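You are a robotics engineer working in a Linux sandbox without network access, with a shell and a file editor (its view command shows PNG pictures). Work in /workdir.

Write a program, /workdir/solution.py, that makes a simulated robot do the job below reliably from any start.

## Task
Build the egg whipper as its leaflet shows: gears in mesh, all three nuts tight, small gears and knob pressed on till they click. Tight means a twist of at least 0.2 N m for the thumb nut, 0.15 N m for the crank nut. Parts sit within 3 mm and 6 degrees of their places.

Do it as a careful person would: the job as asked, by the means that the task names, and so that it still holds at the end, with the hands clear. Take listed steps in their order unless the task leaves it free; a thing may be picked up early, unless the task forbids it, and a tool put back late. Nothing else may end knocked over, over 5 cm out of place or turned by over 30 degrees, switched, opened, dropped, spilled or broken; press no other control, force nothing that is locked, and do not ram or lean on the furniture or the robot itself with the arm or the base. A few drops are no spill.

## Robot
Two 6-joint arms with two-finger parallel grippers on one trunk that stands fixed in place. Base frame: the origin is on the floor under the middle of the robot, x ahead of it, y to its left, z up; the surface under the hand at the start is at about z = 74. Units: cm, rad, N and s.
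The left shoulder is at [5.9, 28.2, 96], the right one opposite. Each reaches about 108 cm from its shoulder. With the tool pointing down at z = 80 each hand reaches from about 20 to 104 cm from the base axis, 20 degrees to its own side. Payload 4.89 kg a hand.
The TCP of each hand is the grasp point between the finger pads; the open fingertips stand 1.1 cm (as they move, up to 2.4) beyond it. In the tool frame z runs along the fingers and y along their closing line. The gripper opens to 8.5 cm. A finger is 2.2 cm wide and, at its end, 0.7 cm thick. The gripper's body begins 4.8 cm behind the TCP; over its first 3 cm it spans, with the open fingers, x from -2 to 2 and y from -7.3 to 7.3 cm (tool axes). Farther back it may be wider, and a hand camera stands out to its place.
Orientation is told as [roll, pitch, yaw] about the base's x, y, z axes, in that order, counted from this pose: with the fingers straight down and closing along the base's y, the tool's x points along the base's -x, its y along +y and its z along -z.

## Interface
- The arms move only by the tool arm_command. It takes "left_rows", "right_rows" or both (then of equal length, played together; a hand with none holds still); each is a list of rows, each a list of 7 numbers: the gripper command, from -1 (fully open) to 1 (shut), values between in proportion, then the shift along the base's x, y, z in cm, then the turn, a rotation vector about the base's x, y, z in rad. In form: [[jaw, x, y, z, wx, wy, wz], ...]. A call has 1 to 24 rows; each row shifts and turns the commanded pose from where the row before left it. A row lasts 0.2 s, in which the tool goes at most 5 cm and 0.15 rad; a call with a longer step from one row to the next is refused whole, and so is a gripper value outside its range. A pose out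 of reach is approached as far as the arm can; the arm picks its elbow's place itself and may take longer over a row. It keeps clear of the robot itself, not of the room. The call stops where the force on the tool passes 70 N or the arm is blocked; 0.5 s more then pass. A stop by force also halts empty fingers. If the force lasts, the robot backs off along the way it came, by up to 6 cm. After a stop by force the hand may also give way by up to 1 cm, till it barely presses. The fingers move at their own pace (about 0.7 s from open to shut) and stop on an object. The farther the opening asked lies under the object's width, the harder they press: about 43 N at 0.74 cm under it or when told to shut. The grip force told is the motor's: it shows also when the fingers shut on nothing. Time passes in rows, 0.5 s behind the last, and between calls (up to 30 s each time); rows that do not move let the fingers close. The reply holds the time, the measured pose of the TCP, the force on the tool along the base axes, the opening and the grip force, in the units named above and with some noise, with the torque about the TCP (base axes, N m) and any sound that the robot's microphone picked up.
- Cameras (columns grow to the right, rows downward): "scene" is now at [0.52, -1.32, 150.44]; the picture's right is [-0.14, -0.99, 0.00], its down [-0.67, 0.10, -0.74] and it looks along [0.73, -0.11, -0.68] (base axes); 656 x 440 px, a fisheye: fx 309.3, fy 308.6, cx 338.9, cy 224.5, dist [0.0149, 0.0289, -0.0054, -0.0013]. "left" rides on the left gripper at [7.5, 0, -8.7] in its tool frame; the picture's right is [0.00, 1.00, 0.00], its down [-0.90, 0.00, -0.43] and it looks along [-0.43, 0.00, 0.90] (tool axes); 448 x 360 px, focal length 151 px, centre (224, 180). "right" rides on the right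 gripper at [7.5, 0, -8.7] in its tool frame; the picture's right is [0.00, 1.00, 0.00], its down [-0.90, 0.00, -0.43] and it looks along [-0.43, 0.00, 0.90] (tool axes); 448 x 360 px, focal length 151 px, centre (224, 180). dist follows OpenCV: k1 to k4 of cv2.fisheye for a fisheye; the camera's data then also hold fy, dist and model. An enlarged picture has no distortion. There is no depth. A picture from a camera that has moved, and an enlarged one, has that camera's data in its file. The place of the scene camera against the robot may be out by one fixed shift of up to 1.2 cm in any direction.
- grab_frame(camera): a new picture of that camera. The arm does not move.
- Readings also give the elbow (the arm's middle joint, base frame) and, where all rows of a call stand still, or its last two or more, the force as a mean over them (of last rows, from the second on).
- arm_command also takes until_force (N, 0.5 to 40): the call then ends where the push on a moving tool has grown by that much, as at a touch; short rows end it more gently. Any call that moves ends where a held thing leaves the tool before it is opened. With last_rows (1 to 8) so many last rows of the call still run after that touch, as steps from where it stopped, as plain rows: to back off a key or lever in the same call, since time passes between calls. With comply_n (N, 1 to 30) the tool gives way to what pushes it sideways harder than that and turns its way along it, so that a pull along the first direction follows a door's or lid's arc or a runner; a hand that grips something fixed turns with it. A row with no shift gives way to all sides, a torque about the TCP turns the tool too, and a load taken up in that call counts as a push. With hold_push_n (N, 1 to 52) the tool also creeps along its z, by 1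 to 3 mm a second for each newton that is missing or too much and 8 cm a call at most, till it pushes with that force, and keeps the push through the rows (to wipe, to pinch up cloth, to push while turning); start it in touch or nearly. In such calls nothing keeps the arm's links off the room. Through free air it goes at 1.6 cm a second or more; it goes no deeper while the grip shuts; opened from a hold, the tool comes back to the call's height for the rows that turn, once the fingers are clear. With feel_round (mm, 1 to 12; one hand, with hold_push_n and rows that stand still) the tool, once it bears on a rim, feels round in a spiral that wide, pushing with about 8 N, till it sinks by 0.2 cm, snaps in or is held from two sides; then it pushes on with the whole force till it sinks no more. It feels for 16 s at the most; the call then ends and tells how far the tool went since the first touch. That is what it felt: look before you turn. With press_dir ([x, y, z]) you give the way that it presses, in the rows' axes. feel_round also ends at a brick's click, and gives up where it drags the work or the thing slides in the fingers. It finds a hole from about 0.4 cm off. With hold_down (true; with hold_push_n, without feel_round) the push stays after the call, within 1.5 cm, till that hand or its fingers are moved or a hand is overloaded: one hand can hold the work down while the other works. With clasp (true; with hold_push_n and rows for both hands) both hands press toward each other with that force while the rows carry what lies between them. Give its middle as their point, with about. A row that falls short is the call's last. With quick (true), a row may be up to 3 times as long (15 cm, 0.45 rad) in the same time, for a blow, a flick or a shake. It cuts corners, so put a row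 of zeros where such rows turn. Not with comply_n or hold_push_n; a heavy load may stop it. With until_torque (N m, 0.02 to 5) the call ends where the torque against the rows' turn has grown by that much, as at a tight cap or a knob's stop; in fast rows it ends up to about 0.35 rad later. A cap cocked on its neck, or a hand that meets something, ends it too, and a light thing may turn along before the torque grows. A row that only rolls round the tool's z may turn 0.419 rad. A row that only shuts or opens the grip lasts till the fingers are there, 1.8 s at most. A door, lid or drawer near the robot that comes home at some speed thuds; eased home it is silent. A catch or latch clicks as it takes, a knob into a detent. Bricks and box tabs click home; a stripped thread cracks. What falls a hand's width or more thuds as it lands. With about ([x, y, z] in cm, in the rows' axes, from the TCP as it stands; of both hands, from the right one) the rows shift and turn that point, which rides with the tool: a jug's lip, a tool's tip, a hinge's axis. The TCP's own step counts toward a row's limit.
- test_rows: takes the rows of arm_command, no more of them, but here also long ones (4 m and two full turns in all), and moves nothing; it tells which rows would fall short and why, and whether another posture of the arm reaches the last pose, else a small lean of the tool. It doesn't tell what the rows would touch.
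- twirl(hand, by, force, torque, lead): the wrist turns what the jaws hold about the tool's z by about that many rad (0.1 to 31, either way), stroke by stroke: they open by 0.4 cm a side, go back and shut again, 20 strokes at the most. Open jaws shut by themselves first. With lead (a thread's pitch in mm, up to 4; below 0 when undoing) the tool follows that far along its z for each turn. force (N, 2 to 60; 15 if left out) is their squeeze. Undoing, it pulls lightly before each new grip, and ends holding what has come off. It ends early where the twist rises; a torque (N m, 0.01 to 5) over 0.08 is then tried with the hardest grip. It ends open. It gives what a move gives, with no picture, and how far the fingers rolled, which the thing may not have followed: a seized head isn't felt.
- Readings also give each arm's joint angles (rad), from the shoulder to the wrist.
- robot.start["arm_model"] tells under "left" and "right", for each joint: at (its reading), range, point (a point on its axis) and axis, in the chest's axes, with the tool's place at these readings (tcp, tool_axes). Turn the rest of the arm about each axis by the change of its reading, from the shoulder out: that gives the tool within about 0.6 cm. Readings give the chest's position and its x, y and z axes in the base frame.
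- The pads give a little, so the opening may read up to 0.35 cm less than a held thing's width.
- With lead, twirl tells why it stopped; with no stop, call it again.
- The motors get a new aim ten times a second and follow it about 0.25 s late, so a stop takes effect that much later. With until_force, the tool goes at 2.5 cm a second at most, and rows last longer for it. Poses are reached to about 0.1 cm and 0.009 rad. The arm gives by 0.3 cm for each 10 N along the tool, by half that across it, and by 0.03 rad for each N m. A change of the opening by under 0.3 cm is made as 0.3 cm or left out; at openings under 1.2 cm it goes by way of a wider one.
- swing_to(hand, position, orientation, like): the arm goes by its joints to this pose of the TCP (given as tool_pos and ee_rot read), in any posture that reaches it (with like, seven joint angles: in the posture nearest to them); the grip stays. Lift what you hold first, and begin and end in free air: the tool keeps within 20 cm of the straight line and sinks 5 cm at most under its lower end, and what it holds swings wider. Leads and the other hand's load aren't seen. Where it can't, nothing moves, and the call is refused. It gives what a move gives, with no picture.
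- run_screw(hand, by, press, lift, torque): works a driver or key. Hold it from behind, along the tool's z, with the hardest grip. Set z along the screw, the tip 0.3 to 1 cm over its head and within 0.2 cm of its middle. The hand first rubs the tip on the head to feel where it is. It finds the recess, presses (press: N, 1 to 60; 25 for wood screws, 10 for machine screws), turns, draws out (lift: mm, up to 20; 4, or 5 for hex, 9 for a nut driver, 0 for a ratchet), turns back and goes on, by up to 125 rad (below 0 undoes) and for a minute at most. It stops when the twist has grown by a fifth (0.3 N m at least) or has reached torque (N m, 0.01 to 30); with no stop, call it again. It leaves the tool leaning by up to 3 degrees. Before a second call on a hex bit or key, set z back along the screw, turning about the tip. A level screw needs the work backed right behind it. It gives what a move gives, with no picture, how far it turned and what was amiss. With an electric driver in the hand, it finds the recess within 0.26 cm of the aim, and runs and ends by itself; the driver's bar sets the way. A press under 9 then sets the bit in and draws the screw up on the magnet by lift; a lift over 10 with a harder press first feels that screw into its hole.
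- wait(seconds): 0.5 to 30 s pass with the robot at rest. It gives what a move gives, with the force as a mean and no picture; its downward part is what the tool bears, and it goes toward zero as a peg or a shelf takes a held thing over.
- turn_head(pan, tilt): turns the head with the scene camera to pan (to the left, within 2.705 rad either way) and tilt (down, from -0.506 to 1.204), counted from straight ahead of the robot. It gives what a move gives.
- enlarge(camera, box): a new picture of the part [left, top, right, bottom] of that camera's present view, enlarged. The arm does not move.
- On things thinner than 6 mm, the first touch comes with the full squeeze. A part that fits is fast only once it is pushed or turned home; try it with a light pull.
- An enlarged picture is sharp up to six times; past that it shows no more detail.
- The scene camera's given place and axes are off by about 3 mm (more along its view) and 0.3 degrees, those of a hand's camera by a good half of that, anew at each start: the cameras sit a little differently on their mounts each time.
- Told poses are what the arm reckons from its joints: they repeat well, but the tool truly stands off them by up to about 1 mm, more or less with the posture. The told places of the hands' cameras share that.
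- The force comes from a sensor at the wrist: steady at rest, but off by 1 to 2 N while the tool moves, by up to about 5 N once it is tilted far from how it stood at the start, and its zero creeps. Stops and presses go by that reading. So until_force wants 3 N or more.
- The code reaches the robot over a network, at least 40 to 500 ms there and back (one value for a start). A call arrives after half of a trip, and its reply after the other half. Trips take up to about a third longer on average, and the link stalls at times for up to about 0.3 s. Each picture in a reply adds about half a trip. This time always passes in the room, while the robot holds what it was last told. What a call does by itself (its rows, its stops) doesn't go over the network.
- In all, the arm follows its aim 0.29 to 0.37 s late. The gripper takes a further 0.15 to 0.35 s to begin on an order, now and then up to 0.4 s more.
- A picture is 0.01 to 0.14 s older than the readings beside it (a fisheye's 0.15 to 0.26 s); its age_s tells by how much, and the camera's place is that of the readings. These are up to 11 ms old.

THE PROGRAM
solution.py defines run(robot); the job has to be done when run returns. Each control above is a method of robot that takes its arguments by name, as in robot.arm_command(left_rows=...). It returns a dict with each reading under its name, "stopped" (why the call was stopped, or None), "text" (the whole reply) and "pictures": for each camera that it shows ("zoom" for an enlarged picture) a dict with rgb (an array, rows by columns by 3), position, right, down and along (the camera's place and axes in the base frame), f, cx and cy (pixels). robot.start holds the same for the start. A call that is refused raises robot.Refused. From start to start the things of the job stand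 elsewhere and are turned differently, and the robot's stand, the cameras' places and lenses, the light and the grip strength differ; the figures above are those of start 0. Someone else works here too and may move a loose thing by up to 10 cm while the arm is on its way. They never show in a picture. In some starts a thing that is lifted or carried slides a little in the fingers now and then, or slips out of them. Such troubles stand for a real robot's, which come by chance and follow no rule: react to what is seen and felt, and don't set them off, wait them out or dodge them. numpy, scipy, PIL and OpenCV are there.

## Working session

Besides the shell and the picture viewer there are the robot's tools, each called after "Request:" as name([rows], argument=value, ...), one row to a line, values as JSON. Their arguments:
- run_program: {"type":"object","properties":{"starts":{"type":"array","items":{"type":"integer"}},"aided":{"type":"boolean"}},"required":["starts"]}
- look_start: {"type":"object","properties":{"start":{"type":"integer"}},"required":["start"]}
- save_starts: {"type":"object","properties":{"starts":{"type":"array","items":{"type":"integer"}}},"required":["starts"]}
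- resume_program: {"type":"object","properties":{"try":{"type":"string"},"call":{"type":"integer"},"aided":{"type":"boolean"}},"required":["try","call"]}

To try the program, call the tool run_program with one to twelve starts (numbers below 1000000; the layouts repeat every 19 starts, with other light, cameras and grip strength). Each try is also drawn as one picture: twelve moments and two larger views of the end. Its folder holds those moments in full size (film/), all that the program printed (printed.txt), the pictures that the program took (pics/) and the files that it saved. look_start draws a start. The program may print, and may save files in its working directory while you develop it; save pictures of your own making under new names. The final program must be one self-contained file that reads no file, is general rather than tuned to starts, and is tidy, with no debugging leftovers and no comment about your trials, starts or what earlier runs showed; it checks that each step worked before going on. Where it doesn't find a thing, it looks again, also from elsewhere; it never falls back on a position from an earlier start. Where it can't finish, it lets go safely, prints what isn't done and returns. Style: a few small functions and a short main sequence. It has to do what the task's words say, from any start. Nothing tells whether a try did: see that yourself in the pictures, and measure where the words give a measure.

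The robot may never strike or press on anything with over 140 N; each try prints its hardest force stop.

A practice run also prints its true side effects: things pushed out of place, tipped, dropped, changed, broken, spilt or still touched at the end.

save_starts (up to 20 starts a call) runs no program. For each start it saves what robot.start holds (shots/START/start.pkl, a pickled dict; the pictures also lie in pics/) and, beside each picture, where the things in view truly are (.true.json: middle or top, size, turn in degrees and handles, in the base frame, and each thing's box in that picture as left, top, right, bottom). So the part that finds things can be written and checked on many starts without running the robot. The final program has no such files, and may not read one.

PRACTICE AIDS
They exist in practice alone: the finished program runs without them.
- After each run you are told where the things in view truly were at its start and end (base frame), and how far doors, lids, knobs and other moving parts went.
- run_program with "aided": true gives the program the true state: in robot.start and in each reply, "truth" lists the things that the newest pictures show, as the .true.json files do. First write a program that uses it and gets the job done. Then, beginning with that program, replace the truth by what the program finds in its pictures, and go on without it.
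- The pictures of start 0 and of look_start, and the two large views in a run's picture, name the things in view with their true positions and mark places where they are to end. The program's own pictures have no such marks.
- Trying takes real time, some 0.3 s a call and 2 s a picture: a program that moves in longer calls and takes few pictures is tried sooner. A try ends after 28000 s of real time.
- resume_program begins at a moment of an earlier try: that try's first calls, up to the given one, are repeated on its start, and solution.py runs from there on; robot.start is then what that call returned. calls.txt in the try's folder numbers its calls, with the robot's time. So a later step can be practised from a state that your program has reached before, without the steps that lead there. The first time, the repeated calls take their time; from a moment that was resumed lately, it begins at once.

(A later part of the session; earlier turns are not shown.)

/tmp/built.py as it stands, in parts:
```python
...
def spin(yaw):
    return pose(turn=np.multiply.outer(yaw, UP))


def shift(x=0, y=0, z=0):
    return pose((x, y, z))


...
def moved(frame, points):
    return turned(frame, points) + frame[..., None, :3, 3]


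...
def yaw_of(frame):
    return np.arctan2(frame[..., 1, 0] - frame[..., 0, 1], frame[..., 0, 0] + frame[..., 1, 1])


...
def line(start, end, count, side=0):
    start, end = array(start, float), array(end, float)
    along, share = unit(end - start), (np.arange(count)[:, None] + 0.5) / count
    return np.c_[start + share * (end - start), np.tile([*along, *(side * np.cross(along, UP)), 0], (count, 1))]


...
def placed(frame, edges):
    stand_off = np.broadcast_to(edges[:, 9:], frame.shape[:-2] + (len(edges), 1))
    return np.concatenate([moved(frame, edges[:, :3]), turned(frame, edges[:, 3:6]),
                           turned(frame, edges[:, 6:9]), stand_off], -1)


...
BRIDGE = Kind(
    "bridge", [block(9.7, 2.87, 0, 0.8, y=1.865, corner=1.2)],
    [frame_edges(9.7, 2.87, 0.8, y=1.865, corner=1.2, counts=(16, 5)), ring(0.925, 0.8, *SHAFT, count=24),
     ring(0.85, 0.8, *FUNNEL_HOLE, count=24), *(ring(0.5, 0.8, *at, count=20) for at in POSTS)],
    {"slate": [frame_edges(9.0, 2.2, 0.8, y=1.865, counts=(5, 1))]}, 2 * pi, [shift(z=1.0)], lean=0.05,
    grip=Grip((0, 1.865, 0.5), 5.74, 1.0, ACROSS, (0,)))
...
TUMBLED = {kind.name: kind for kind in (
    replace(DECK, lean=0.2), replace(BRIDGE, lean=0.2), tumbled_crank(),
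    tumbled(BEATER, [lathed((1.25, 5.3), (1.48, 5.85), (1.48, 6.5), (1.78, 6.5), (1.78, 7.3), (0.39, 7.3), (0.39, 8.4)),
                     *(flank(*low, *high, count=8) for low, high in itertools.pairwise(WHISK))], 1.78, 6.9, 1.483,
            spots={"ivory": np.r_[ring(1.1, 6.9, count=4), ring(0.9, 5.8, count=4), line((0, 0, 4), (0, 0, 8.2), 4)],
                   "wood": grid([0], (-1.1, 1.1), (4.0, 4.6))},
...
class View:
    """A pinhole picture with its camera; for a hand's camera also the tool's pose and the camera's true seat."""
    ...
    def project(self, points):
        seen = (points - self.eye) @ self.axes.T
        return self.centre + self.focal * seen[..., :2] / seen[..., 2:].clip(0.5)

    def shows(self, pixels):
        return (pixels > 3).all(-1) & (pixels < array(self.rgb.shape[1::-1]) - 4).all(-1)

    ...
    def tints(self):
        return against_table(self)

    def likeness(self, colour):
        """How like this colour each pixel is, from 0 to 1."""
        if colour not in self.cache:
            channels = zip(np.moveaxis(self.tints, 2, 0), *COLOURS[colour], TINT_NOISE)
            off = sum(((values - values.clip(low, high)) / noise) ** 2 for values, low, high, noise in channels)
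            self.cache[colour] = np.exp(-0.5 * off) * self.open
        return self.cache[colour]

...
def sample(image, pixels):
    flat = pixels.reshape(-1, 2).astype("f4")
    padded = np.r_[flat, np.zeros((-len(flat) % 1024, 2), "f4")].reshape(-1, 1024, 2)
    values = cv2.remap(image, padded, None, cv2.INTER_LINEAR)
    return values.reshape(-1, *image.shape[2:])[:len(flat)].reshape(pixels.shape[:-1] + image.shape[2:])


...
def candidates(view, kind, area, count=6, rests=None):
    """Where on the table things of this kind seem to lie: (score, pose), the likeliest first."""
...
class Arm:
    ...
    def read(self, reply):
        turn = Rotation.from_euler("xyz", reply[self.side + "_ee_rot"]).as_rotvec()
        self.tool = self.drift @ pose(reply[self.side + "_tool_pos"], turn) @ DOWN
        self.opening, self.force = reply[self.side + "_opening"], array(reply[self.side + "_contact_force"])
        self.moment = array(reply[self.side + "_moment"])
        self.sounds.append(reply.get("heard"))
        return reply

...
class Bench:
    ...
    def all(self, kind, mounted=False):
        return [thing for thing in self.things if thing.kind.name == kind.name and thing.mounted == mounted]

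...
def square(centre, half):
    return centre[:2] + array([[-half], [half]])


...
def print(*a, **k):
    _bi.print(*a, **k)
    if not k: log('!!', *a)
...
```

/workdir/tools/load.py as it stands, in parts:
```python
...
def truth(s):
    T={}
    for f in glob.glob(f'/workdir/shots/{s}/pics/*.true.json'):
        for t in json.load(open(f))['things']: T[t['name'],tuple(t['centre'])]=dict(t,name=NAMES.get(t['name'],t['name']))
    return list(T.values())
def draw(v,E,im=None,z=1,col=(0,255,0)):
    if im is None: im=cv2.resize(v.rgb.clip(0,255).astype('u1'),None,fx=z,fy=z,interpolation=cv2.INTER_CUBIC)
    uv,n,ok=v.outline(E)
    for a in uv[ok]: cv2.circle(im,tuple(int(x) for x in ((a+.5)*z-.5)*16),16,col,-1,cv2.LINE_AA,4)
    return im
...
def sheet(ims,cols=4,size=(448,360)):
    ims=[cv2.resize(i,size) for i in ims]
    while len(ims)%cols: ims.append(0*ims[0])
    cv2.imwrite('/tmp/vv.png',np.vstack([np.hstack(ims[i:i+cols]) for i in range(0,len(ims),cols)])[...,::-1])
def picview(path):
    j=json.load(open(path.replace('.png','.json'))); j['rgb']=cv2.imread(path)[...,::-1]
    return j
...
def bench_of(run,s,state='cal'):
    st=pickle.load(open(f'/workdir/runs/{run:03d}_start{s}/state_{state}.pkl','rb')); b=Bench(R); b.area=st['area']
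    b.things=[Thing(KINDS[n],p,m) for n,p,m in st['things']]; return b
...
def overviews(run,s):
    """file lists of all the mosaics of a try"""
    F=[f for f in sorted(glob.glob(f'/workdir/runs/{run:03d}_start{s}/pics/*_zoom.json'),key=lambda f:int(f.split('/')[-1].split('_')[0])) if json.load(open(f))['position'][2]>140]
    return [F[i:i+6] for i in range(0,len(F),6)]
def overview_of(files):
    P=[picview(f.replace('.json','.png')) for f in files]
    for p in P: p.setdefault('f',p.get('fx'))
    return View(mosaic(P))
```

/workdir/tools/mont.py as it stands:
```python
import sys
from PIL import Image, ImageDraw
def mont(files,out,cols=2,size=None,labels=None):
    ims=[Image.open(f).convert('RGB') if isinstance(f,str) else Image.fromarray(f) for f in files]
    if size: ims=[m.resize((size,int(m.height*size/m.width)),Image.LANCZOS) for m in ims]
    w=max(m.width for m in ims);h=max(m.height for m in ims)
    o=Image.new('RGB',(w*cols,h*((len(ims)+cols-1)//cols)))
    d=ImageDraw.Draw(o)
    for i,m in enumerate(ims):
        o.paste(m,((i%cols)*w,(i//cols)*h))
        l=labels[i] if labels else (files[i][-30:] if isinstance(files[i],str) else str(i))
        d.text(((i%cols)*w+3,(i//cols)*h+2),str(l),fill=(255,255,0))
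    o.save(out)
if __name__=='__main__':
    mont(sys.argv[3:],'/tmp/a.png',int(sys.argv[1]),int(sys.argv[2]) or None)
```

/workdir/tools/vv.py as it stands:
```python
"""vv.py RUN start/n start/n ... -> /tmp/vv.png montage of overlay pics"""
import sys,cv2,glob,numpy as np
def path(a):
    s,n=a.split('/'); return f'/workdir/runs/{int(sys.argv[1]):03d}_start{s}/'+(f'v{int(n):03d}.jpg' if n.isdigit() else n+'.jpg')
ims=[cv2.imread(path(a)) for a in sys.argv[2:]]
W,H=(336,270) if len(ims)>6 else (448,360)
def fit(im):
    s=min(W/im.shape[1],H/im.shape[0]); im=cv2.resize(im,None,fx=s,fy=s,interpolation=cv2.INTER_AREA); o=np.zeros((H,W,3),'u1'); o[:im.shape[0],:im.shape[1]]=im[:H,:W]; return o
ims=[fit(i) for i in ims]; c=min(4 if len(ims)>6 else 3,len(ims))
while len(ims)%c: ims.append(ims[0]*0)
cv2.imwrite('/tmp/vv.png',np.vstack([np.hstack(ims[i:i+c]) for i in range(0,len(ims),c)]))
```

```bash
cd /workdir; sed -n '360,412p;500,526p;550,575p' runs/040_start4/log.txt | cut -c1-140 | grep -vE "sup=0.[0-5]"; ls runs/040_start4/film | head -20
```

```text
  v243 fit sleeve n=1 sup=0.94 at [65.208 17.245 85.799] d=[-0.    -0.008 -0.001] tilt=[-0.991  0.051] dyaw=0.000
  v246 fit sleeve n=1 sup=0.94 at [65.206 17.229 85.8  ] d=[-0.    -0.005 -0.   ] tilt=[-0.991  0.051] dyaw=-0.000
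  INSPECT sleeve False [59.125  3.786 84.593] tilt 90 TRUE [([58.5, 8.6, 74.9], 90)]
  INSPECT sleeve False [46.97   7.73  84.593] tilt 90 TRUE [([58.5, 8.6, 74.9], 90)]
  v380 fit sleeve n=1 sup=0.68 at [47.727  4.358 85.064] d=[ 0.     0.001 -0.003] tilt=[ 0.739 -0.664] dyaw=0.000
  v383 fit sleeve n=1 sup=0.77 at [49.697  2.531 84.788] d=[-0.002 -0.003  0.001] tilt=[-0.74   0.663] dyaw=-0.000
  INSPECT sleeve True [49.844  2.802 84.174] tilt 83 TRUE [([58.5, 8.6, 74.9], 90)]
  v385 overview
  pick left sleeve [49.844  2.802 84.174] tilt 0
  #465 r785 arm_c {'until_force': 12} z=90.47 F=[0.3 0.5 1. ] M=[-0.06  0.05  0.  ] open=5.61  
  v386 fit sleeve n=2 sup=0.61 at [49.863  2.825 84.173] d=[ 0.019  0.023 -0.001] tilt=[-0.739  0.663] dyaw=0.001
  v387 fit sleeve n=1 sup=0.69 at [50.075  2.595 84.224] d=[ 0.231 -0.208  0.05 ] tilt=[-0.696  0.709] dyaw=-0.062
  held open=4.11
  #473 r802 arm_c {} z=89.99 F=[ 1.  -0.3  0.9] M=[ 0.06  0.14 -0.01] open=0.95 stopped in row 4 (left hand): the held thing left the tool; 
!! Trouble: the left arm stopped: stopped in row 4 (left hand): the held thing left the tool; the commanded pose is now the measured one.
  v416 fit sleeve n=1 sup=0.65 at [77.428  5.347 74.898] d=[ 0.009 -0.001  0.002] tilt=[ 0.01 -1.  ] dyaw=-0.001
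  v417 fit sleeve n=1 sup=0.60 at [77.413  5.339 74.894] d=[-0.005 -0.01  -0.003] tilt=[ 0.009 -1.   ] dyaw=-0.002
  v421 fit sleeve n=2 sup=0.61 at [77.359  5.598 75.448] d=[0.433 0.25  0.565] tilt=[ 0.051 -0.936] dyaw=0.021
  v423 fit sleeve n=1 sup=0.75 at [77.341  5.609 75.454] d=[-0.018  0.011  0.006] tilt=[ 0.05  -0.936] dyaw=-0.000
  INSPECT sleeve True [76.937  2.646 74.855] tilt 90 TRUE [([58.5, 8.6, 74.9], 90)]
  v424 overview
  pick right sleeve [76.937  2.646 74.855] tilt 0
  #519 r894 arm_c {'until_force': 12} z=80.84 F=[-0.1 -0.4  0.5] M=[ 0.03 -0.01  0.  ] open=5.61  
  v427 fit sleeve n=1 sup=0.75 at [76.89   2.588 74.711] d=[ 0.008 -0.044  0.141] tilt=[-0.03  1.  ] dyaw=0.015
  v429 fit sleeve n=1 sup=0.75 at [77.039  2.678 75.09 ] d=[-0.144  0.044 -0.238] tilt=[-0.019  1.   ] dyaw=0.005
  v430 fit sleeve n=1 sup=0.67 at [77.457  2.572 74.625] d=[-0.558 -0.069  0.229] tilt=[0.006 0.999] dyaw=-0.019
  held open=2.01
  v431 fit sleeve n=1 sup=0.67 at [77.102  2.628 77.539] d=[-0.153  0.035  0.178] tilt=[-0.033  0.999] dyaw=0.003
  v432 fit sleeve n=1 sup=0.75 at [77.565  2.636 76.996] d=[-0.615  0.036  0.723] tilt=[-0.028  1.   ] dyaw=-0.002
  v433 fit sleeve n=1 sup=0.67 at [77.26   2.612 77.374] d=[-0.311  0.017  0.344] tilt=[-0.035  0.999] dyaw=0.005
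  #528 r918 arm_c {'until_force': 12} z=78.83 F=[-0.3  0.4  0.5] M=[-0.07 -0.06  0.01] open=2.01  
  v435 fit sleeve n=1 sup=0.75 at [ 40.707 -14.868  76.678] d=[-0.201  0.019  0.192] tilt=[-0.022  1.   ] dyaw=0.006
00_0s.png
01_63s.png
02_101s.png
03_132s.png
04_191s.png
05_274s.png
06_384s.png
07_534s.png
08_735s.png
09_876s.png
10_1027s.png
11_1140s.png
```

```bash
cd /workdir; grep -nE "DROP|Trouble|overview|INSPECT" runs/040_start4/log.txt | awk -F: '$1>290 && $1<415' | cut -c1-140; python3 tools/vv.py 40 4/383 4/386 4/387 4/423 4/427 4/243 4/385 4/424
```

```text
294:  INSPECT sleeve False [51.783  7.2   74.   ] tilt 0 TRUE [([58.5, 8.6, 74.9], 90)]
295:  v180 overview
312:  INSPECT sleeve False [86.772 -4.465 74.88 ] tilt 90 TRUE [([58.2, -3.2, 85.1], 0)]
319:  INSPECT sleeve False [85.538 18.498 74.88 ] tilt 90 TRUE [([58.5, 8.6, 74.9], 90)]
372:  INSPECT sleeve False [59.125  3.786 84.593] tilt 90 TRUE [([58.5, 8.6, 74.9], 90)]
412:  INSPECT sleeve False [46.97   7.73  84.593] tilt 90 TRUE [([58.5, 8.6, 74.9], 90)]
413:  INSPECT sleeve False [97.615 19.957 74.88 ] tilt 90 TRUE [([58.5, 8.6, 74.9], 90)]
```

View /tmp/vv.png

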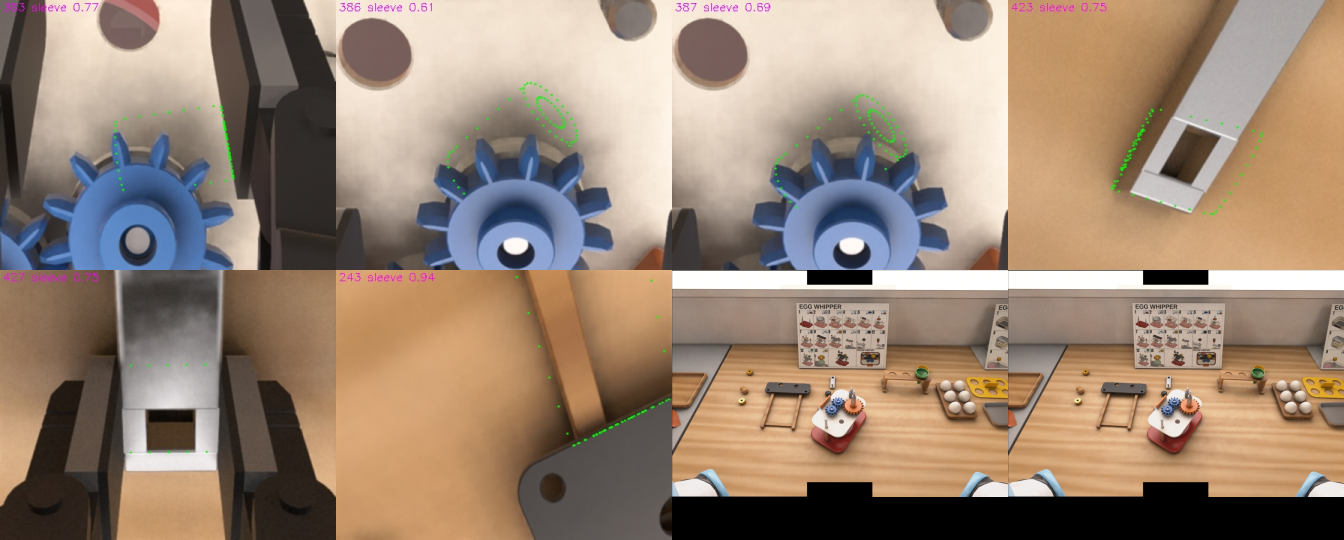

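```bash
cd /workdir; sed -n '916,948p' runs/040_start9/log.txt | cut -c1-150 | grep -vE "sup=0.[0-6]"; grep "^stock" runs/040_start9/log.txt | cut -c1-500; cat > /tmp/a.py <<'E'
exec(open('/workdir/tools/load.py').read())
a=cv2.imread('/workdir/runs/040_start4/v180.jpg')[...,::-1]; print(a.shape)
ov=overviews(40,4); v=overview_of(ov[-3]); p=v.project(array([[58.5,8.6,74.9]]))[0].astype(int); print(p)
ims=[v.rgb[p[1]-120:p[1]+120,p[0]-150:p[0]+150].clip(0,255).astype('u1')]
v=overview_of(overviews(40,9)[-1]); p=v.project(array([[69.2,-28.3,77]]))[0].astype(int)
ims.append(v.rgb[p[1]-200:p[1]+200,p[0]-250:p[0]+250].clip(0,255).astype('u1'))
v=overview_of(overviews(40,7)[-1]); ims.append(v.rgb[300:1300,100:1350].clip(0,255).astype('u1'))
sheet(ims,3)
E
OMP_NUM_THREADS=1 python3 /tmp/a.py
```

```text
-- step 15 funnel call 965
  v590 fit funnel n=1 sup=1.00 at [ 62.983 -32.343  73.968] d=[-0.006 -0.023 -0.032] tilt=[-0. -0.] dyaw=0.000
  pick right funnel [ 62.983 -32.343  73.968] tilt 0
  #971 r2368 arm_c {'until_force': 12} z=84.33 F=[-0.2  0.8 -0.5] M=[-0.13 -0.02  0.01] open=6.80  
  v591 fit funnel n=2 sup=0.99 at [ 62.977 -32.339  73.951] d=[-0.006  0.004 -0.018] tilt=[-0. -0.] dyaw=-0.000
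  v592 fit funnel n=1 sup=0.97 at [ 62.985 -32.361  73.941] d=[ 0.004 -0.001 -0.01 ] tilt=[-0.003  0.001] dyaw=0.000
  held open=5.36
  #978 r2376 arm_c {} z=97.63 F=[-0.3  0.9 -0.6] M=[-0.13 -0.06  0.  ] open=0.00 stopped in row 8 (right hand): the held thing left the tool; the comm
!! Trouble: the right arm stopped: stopped in row 8 (right hand): the held thing left the tool; the commanded pose is now the measured one.
  #979 r2377 wait {'seconds': 0.5} z=97.64 F=[-0.5  0.4 -1. ] M=[-0.06 -0.08  0.  ] open=0.00  
  #980 r2377 wait {'seconds': 0.5} z=97.64 F=[-0.3  0.5 -1. ] M=[-0.09 -0.06  0.  ] open=0.00  
-- step 15 funnel call 982
  INSPECT funnel False [ 65.405 -13.465  74.   ] tilt 0 TRUE [([69.2, -28.3, 77.3], 180)]
  v602 overview
  INSPECT funnel True [ 69.083 -28.27   80.687] tilt 180 TRUE [([69.2, -28.3, 77.3], 180)]
  v610 overview
!! Trouble: the funnel cannot be gripped where it lies.
stock rack(72,-28) beater(86,-42) beater(58,-24) base(60,-4) deck(43,35) bridge(75,20) large gear(75,-5) small gear(42,-36) small gear(94,-35) funnel(63,-32) bowl(46,-24) leaflet(84,-8) egg tray(63,-52) strainer(79,-48) crank(79,6) thumb nut(62,43) thumb nut(45,22) sleeve(42,2) sleeve(67,38) crank nut(83,29) knob(90,19) head [ 1.168 -0.373]
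(1171, 1734, 3)
[753 717]
```

View /tmp/vv.png

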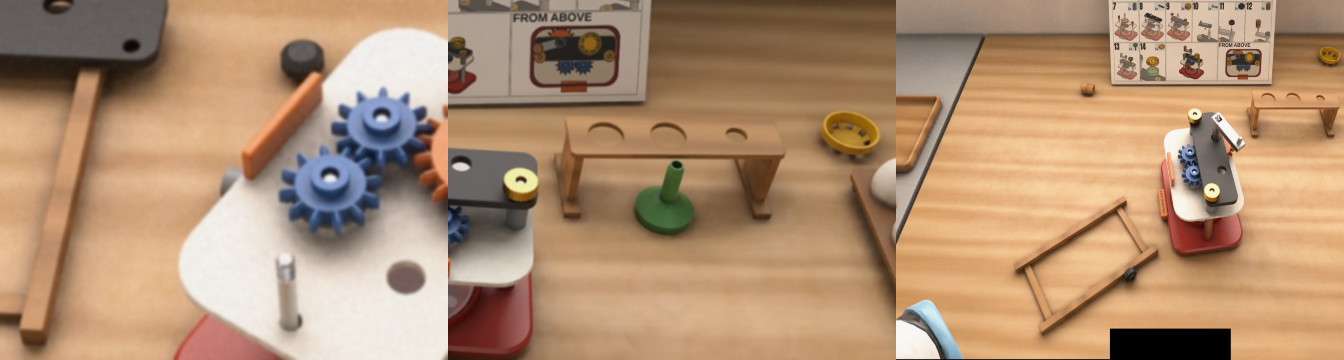

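```bash
cd /workdir; cat > /tmp/a.py <<'E'
exec(open('/workdir/tools/load.py').read())
import collections
c=collections.Counter()
for s in range(19):
    T=truth(s)
    for t in T: c[t['name']]+=1
print(c)
ims=[]
for s in range(19):
    T=truth(s); br=[t for t in T if t['name']=='bridge']; dk=[t for t in T if t['name']=='deck']
    print(s,[(t['centre'],t.get('yaw'),t.get('tilt')) for t in br+dk])
E
OMP_NUM_THREADS=1 python3 /tmp/a.py; ls runs | grep -E "^03[458]" | tr '\n' ' '
```

```text
Counter({'beater': 38, 'sleeve': 38, 'small gear': 38, 'thumb nut': 36, 'base': 19, 'bowl': 19, 'deck': 19, 'bridge': 19, 'large gear': 19, 'crank': 19, 'funnel': 19, 'strainer': 18, 'crank nut': 3})
0 [([70.0, 17.7, 75.8], -100.0, 0), ([47.9, 19.6, 76.2], -4.0, 6)]
1 [([74.7, 18.4, 75.8], -91.0, 0), ([77.1, 41.5, 75.2], -29.0, 0)]
2 [([79.0, 16.6, 75.8], -85.0, 0), ([54.5, 18.8, 76.6], 9.0, 7)]
3 [([64.9, 33.8, 75.8], -71.0, 0), ([48.4, 32.3, 76.5], 33.0, 5)]
4 [([69.6, 23.8, 75.8], -93.0, 0), ([50.2, 26.1, 76.6], -26.0, 0)]
5 [([75.5, 9.6, 75.8], -97.0, 0), ([62.6, 11.1, 76.6], -97.0, 0)]
6 [([81.5, 20.2, 75.8], -90.0, 0), ([55.5, 17.4, 76.1], -12.0, 5)]
7 [([64.7, 21.3, 75.8], -96.0, 0), ([38.1, 23.9, 76.0], 78.0, 5)]
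8 [([79.9, 26.6, 75.8], -86.0, 0), ([66.9, 25.7, 76.6], -86.0, 0)]
9 [([75.5, 20.7, 75.8], -84.0, 0), ([43.1, 35.4, 75.2], 91.0, 0)]
10 [([80.1, 18.0, 75.8], -94.0, 0), ([67.0, 18.9, 76.6], -94.0, 0)]
11 [([70.0, 15.7, 75.8], -98.0, 0), ([34.9, 29.4, 76.1], 123.0, 5)]
12 [([64.9, 11.8, 75.8], -94.0, 0), ([47.8, 11.4, 76.6], 13.0, 0)]
13 [([75.8, 19.4, 75.8], -88.0, 0), ([62.7, 18.9, 76.6], -88.0, 0)]
14 [([75.2, 19.8, 75.8], -91.0, 0), ([59.0, 41.6, 75.2], -21.0, 0)]
15 [([72.3, 20.0, 75.8], -93.0, 0), ([48.4, 17.8, 76.2], -7.0, 6)]
16 [([74.5, 17.1, 75.8], -93.0, 0), ([54.1, 13.7, 76.5], -178.0, 8)]
17 [([77.5, 26.3, 75.8], -86.0, 0), ([64.5, 25.4, 76.6], -86.0, 0)]
18 [([67.3, 12.8, 75.8], -87.0, 0), ([49.7, 6.9, 76.6], -174.0, 7)]
034_start100 034_start91 034_start92 034_start93 034_start94 034_start95 034_start96 034_start97 034_start98 034_start99 035_start101 035_start102 035_start103 035_start104 035_start105 035_start106 035_start107 035_start108 035_start109 035_start110 038_start111 038_start112 038_start113 038_start114 038_start115 038_start116 038_start117 038_start118 038_start119 038_start120 
```

```bash
cd /workdir; cat > /tmp/a.py <<'E'
exec(open('/workdir/tools/load.py').read())
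ims=[]
for run,s in [(38,111),(38,112),(38,113),(38,115),(38,116),(38,117),(38,118),(38,119),(38,120),(35,104),(35,106),(35,109)]:
    b=bench_of(run,s); br=b.all(BRIDGE)[0]
    f=overviews(run,s)[0]; v=overview_of(f)
    st=pickle.load(open(f'/workdir/runs/{run:03d}_start{s}/state_cal.pkl','rb'))
    F=inv(st['head'])@br.pose
    # rectify at z=75.3 in the bridge's frame
    xs,ys=np.arange(-14,14,1/12),np.arange(8,-22,-1/12)
    P=np.stack(list(np.meshgrid(xs,ys))+[np.zeros((len(ys),len(xs)))],-1).reshape(-1,3)
    W=moved(shift(*F[:2,3],75.3)@spin(yaw_of(F)),P)
    im=sample(v.rgb,v.project(W)).reshape(len(ys),len(xs),3).clip(0,255).astype('u1').copy()
    for x in range(-10,11,5): cv2.line(im,((x+14)*12,0),((x+14)*12,6),(0,0,255),1)
    for y in range(-20,6,5): cv2.line(im,(0,(8-y)*12),(8,(8-y)*12),(0,0,255),1)
    cv2.putText(im,str(s%19),(3,30),0,.6,(255,0,255),1); ims.append(im)
sheet(ims,4,(336,360))
E
OMP_NUM_THREADS=1 python3 /tmp/a.py
```

```text
(no output)
```

View /tmp/vv.png

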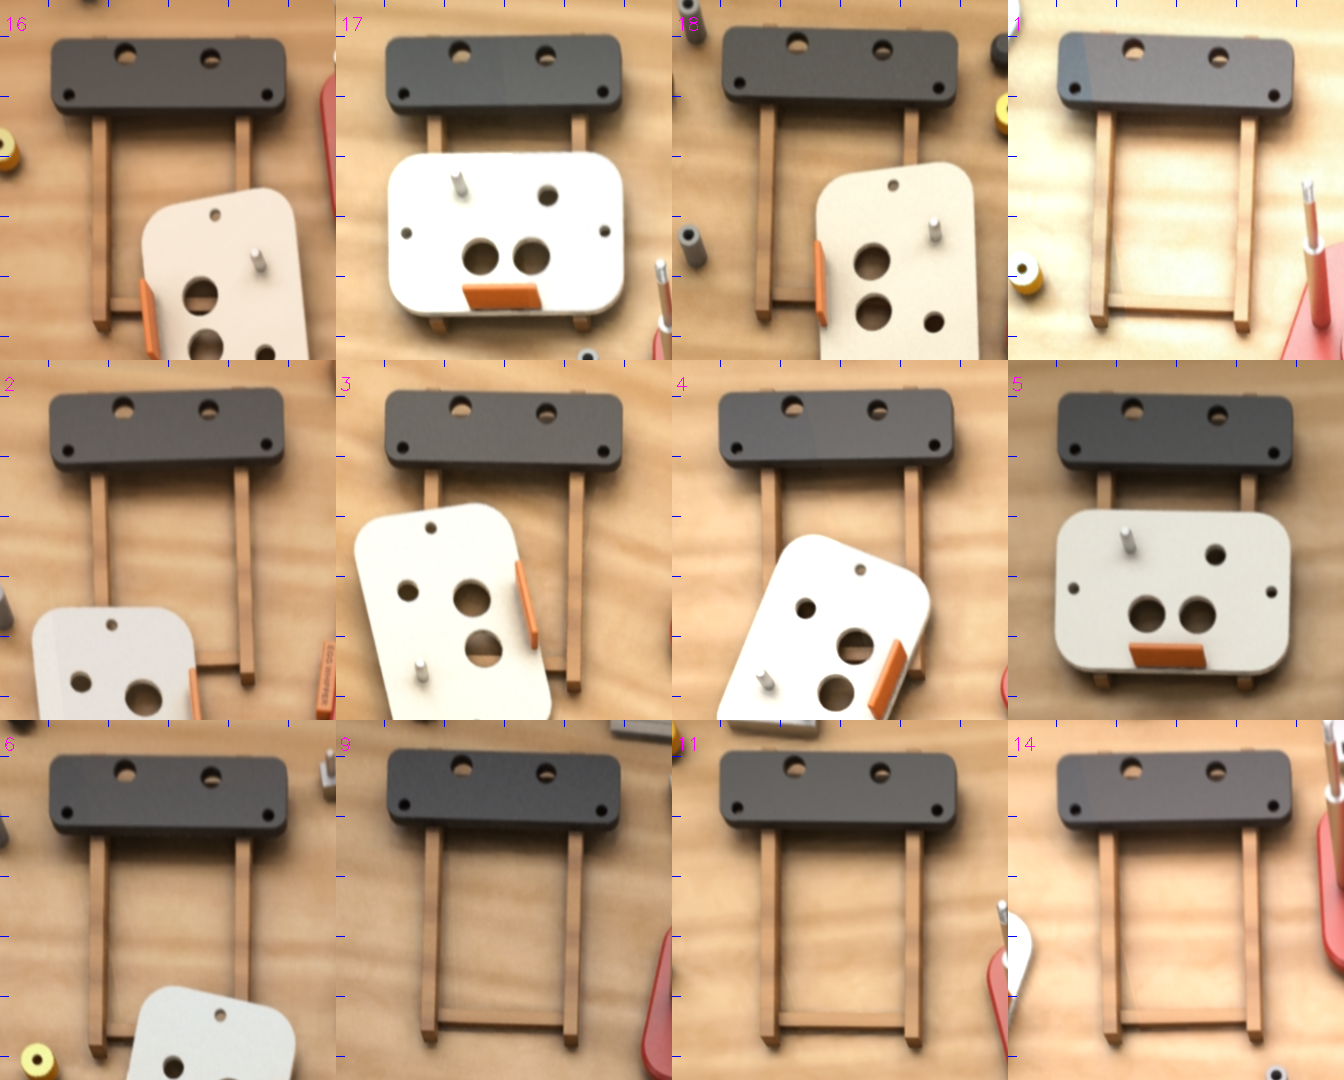

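```bash
cd /workdir; cat > /tmp/a.py <<'E'
exec(open('/workdir/tools/load.py').read())
F=sorted(glob.glob('/workdir/runs/040_start4/pics/*_zoom.json'),key=lambda f:int(f.split('/')[-1].split('_')[0]))
ims=[]; T=array([[58.5,8.6,74.9]])
for f in F:
    j=json.load(open(f)); n=int(f.split('/')[-1].split('_')[0])
    if j['position'][2]>140 or n<330: continue
    j.setdefault('f',j.get('fx'))
    if j['f']>330: continue
    p=picview(f.replace('.json','.png')); p.setdefault('f',p.get('fx')); v=View(p)
    u=v.project(T)
    if v.shows(u)[0] and len(ims)<12:
        im=p['rgb'].copy(); cv2.circle(im,tuple(int(x) for x in u[0]),25,(255,0,255),1); cv2.putText(im,str(n),(3,14),0,.5,(255,0,255),1); ims.append(im); print(n,np.round(j['position']),j['f'])
sheet(ims,4,(336,270))
E
OMP_NUM_THREADS=1 python3 /tmp/a.py; grep -E "^stock|DROP" runs/040_start4/log.txt | cut -c1-420
```

```text
351 [52. 13. 96.] 207.3
387 [59.  5. 94.] 209.8
397 [59.  5. 94.] 151.3
412 [45. 15. 94.] 262.7
491 [ 51.   1. 112.] 215.8
529 [ 42.  -5. 102.] 239.5
699 [ 35. -19.  94.] 179.8
stock rack(72,-27) beater(87,-27) beater(62,-35) base(51,1) deck(51,26) bridge(68,24) large gear(76,-6) small gear(39,-24) small gear(90,-41) funnel(72,-33) bowl(55,-21) leaflet(84,-0) egg tray(63,-47) crank(77,4) thumb nut(81,43) thumb nut(63,42) sleeve(86,33) sleeve(79,23) crank nut(68,6) knob(70,44) head [0.465 1.244]
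DROP 0 small gear at [65.3   -7.964 96.   ] call 156
DROP 0 large gear at [50.578 -5.334 96.   ] call 210
DROP 0 sleeve at [51.795  7.152 95.095] call 295
```

View /tmp/vv.png

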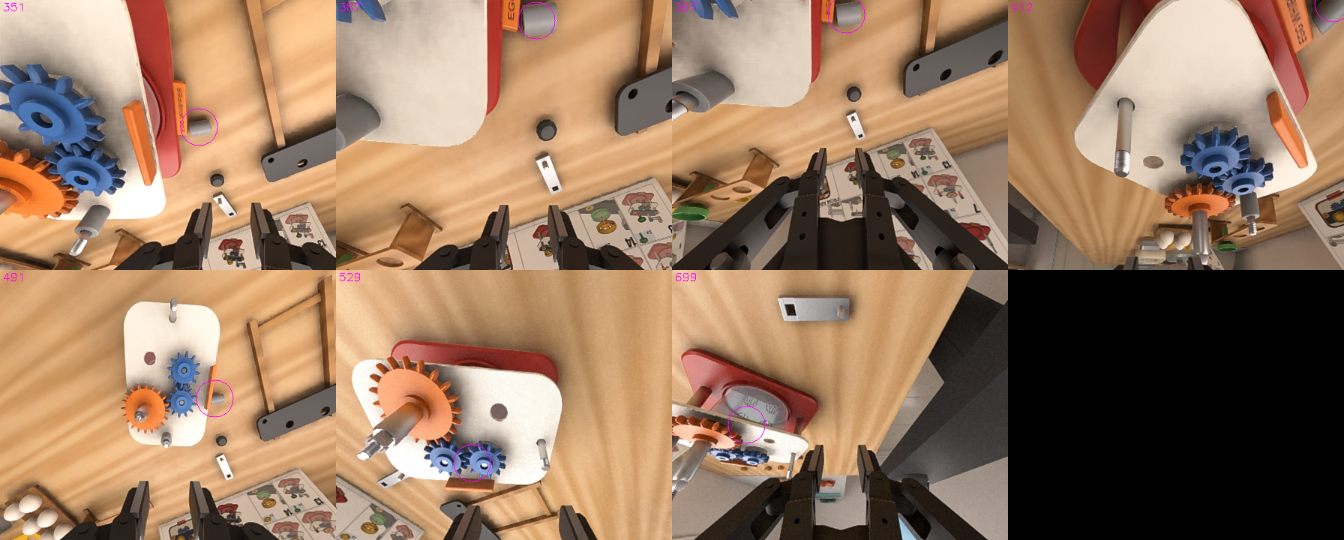

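```bash
cd /workdir; awk '/DROP 0 sleeve/{f=1} f{print; n++} n>45{exit}' runs/040_start4/log.txt | cut -c1-120 | grep -v "^  #"; cat > /tmp/a.py <<'E'
exec(open('/workdir/tools/load.py').read())
p=picview('/workdir/runs/040_start4/pics/351_zoom.png'); p.setdefault('f',p.get('fx')); v=View(p)
k=TUMBLED['sleeve']; ims=[]
for rest in k.rests:
    im=None
    for sc,fr in candidates(v,k,square(array([51.8,7.2]),13),4,[rest]):
        print(round(sc,2),fr[:3,3],fr[:3,2]); im=draw(v,placed(fr,k.edges),im)
    if im is not None: ims.append(im)
ims.append(np.dstack([v.likeness('grey')*255]*3).astype('u1'))
u=v.project(array([[58.5,8.6,75.5]]))[0].astype(int); print(v.tints[u[1]-6:u[1]+7:4,u[0]])
sheet(ims,3)
E
OMP_NUM_THREADS=1 python3 /tmp/a.py
```

```text
DROP 0 sleeve at [51.795  7.152 95.095] call 295
!! Trouble: dropped on purpose.
-- step 8 sleeve call 300
  v166 fit sleeve n=1 sup=0.00 at [52.155  2.931 74.88 ] d=[0. 0. 0.] tilt=[-0.999 -0.038] dyaw=-0.000
  v167 fit sleeve n=1 sup=0.00 at [49.457  2.827 74.88 ] d=[0. 0. 0.] tilt=[0.999 0.038] dyaw=-0.000
  v168 fit sleeve n=1 sup=0.00 at [49.46   3.042 74.88 ] d=[0. 0. 0.] tilt=[1.    0.019] dyaw=-0.000
  v169 fit sleeve n=1 sup=0.00 at [52.159  3.094 74.88 ] d=[0. 0. 0.] tilt=[-1.    -0.019] dyaw=0.000
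  v170 fit sleeve n=1 sup=0.00 at [49.672  2.746 74.   ] d=[0. 0. 0.] tilt=[0. 0.] dyaw=-0.000
  v171 fit sleeve n=1 sup=0.00 at [51.284  3.59  74.   ] d=[0. 0. 0.] tilt=[0. 0.] dyaw=-0.000
  v172 fit sleeve n=1 sup=0.00 at [54.216  2.127 74.88 ] d=[0. 0. 0.] tilt=[0.645 0.764] dyaw=0.000
  v173 fit sleeve n=1 sup=0.00 at [55.958  4.19  74.88 ] d=[0. 0. 0.] tilt=[-0.645 -0.764] dyaw=0.000
  v174 fit sleeve n=1 sup=0.06 at [43.523 -1.351 74.882] d=[0.512 0.378 0.002] tilt=[ 0.95  -0.312] dyaw=0.065
  v175 fit sleeve n=1 sup=0.28 at [45.615 -2.578 74.881] d=[0.099 0.156 0.001] tilt=[-0.845  0.535] dyaw=-0.183
  v176 fit sleeve n=1 sup=0.28 at [45.614 -2.573 74.881] d=[0.083 0.13  0.001] tilt=[-0.844  0.536] dyaw=-0.217
  v177 fit sleeve n=1 sup=0.05 at [43.444 -1.447 74.882] d=[0.45  0.331 0.002] tilt=[ 0.959 -0.284] dyaw=0.061
  v178 fit sleeve n=1 sup=0.00 at [43.341 -0.952 74.88 ] d=[0. 0. 0.] tilt=[ 0.921 -0.39 ] dyaw=0.000
  v179 fit sleeve n=1 sup=0.05 at [46.203 -2.222 74.88 ] d=[ 0.375 -0.219 -0.   ] tilt=[-0.953  0.303] dyaw=0.093
  INSPECT sleeve False [51.783  7.2   74.   ] tilt 0 TRUE [([58.5, 8.6, 74.9], 90)]
  v180 overview
  v181 fit sleeve n=1 sup=0.37 at [73.49   3.455 74.882] d=[-0.912  0.283  0.002] tilt=[-0.005  1.   ] dyaw=0.086
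  v182 fit sleeve n=1 sup=0.44 at [73.48   6.154 74.878] d=[-1.14   0.291 -0.002] tilt=[-0.005 -1.   ] dyaw=0.076
  v183 fit sleeve n=1 sup=0.50 at [73.982  6.151 74.879] d=[-0.77   0.33  -0.001] tilt=[-0.007 -1.   ] dyaw=0.129
  v184 fit sleeve n=1 sup=0.51 at [73.703  3.451 74.878] d=[-0.685  0.305 -0.002] tilt=[-0.004  1.   ] dyaw=0.139
  v185 fit sleeve n=2 sup=0.21 at [72.836  3.45  74.86 ] d=[-0.867 -0.001 -0.019] tilt=[-0.004  1.   ] dyaw=0.000
  v186 fit sleeve n=1 sup=0.42 at [72.834  3.45  74.86 ] d=[-0.002  0.    -0.   ] tilt=[-0.004  1.   ] dyaw=0.000
  v187 fit sleeve n=1 sup=0.35 at [72.845  3.389 74.829] d=[ 0.009 -0.06  -0.031] tilt=[-0.003  1.   ] dyaw=-0.001
  v188 fit sleeve n=2 sup=0.22 at [74.555  6.148 74.843] d=[ 0.573 -0.004 -0.036] tilt=[ 0.004 -1.   ] dyaw=0.011
  v189 fit sleeve n=1 sup=0.43 at [74.558  6.149 74.844] d=[0.003 0.001 0.   ] tilt=[ 0.004 -1.   ] dyaw=-0.000
  v190 fit sleeve n=1 sup=0.30 at [74.564  6.124 74.831] d=[ 0.009 -0.024 -0.013] tilt=[ 0.004 -1.   ] dyaw=0.000
  v191 fit sleeve n=2 sup=0.33 at [72.698  3.582 74.638] d=[-1.005  0.131 -0.241] tilt=[0.001 0.912] dyaw=-0.005
  v192 fit sleeve n=1 sup=0.48 at [72.691  3.591 74.637] d=[-0.007  0.009 -0.001] tilt=[0.001 0.912] dyaw=-0.000
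  v193 fit sleeve n=1 sup=0.46 at [72.691  3.582 74.639] d=[-0.007 -0.     0.001] tilt=[0.002 0.912] dyaw=-0.001
  v194 fit sleeve n=2 sup=0.33 at [73.641  6.068 74.719] d=[-0.342 -0.083 -0.16 ] tilt=[-0.001 -0.917] dyaw=0.005
  v195 fit sleeve n=1 sup=0.34 at [73.637  6.066 74.719] d=[-0.004 -0.002 -0.001] tilt=[-0.001 -0.917] dyaw=-0.000
  v196 fit sleeve n=1 sup=0.58 at [73.64   6.068 74.719] d=[-0. -0. -0.] tilt=[-0.001 -0.917] dyaw=0.000
  INSPECT sleeve False [86.772 -4.465 74.88 ] tilt 90 TRUE [([58.2, -3.2, 85.1], 0)]
  v197 fit sleeve n=1 sup=0.00 at [93.084 23.115 74.879] d=[-0.014 -0.001 -0.001] tilt=[ 0.075 -0.997] dyaw=-0.004
  v198 fit sleeve n=1 sup=0.24 at [93.423 19.147 74.899] d=[ 0.113 -1.277  0.019] tilt=[-0.047  0.999] dyaw=-0.032
  v199 fit sleeve n=1 sup=0.22 at [90.067 21.845 74.895] d=[ 0.309 -1.002  0.015] tilt=[ 0.079 -0.997] dyaw=-0.026
  v200 fit sleeve n=1 sup=0.27 at [90.194 19.135 74.895] d=[ 0.154 -1.027  0.015] tilt=[-0.007  1.   ] dyaw=-0.097
  v201 fit sleeve n=1 sup=0.12 at [97.513 24.25  74.875] d=[ 0.309  0.829 -0.005] tilt=[ 0.108 -0.994] dyaw=0.052
  v202 fit sleeve n=1 sup=0.11 at [97.122 21.553 74.87 ] d=[-0.236  0.828 -0.01 ] tilt=[-0.07   0.998] dyaw=0.013
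  INSPECT sleeve False [85.538 18.498 74.88 ] tilt 90 TRUE [([58.5, 8.6, 74.9], 90)]
  v203 fit sleeve n=1 sup=0.28 at [58.548  1.217 84.59 ] d=[-0.307  0.213 -0.003] tilt=[0.583 0.812] dyaw=0.136
0.3 [58.051 -4.314 74.   ] [0. 0. 1.]
0.28 [55.368 -2.92  74.   ] [0. 0. 1.]
0.28 [53.44  -0.447 74.   ] [0. 0. 1.]
0.27 [46.838 -0.774 74.   ] [0. 0. 1.]
0.63 [43.081 -1.791 74.88 ] [ 0.936 -0.353  0.   ]
0.55 [45.602 -2.706 74.88 ] [-0.938  0.347  0.   ]
0.54 [45.914 -2.001 74.88 ] [-0.948  0.317  0.   ]
0.46 [60.167 -2.48  74.88 ] [-0.862 -0.507  0.   ]
[[-0.478 -0.13   0.231]
 [-0.153 -0.187  0.265]
 [ 0.033 -0.198  0.268]
 [ 0.071 -0.193  0.258]]
```

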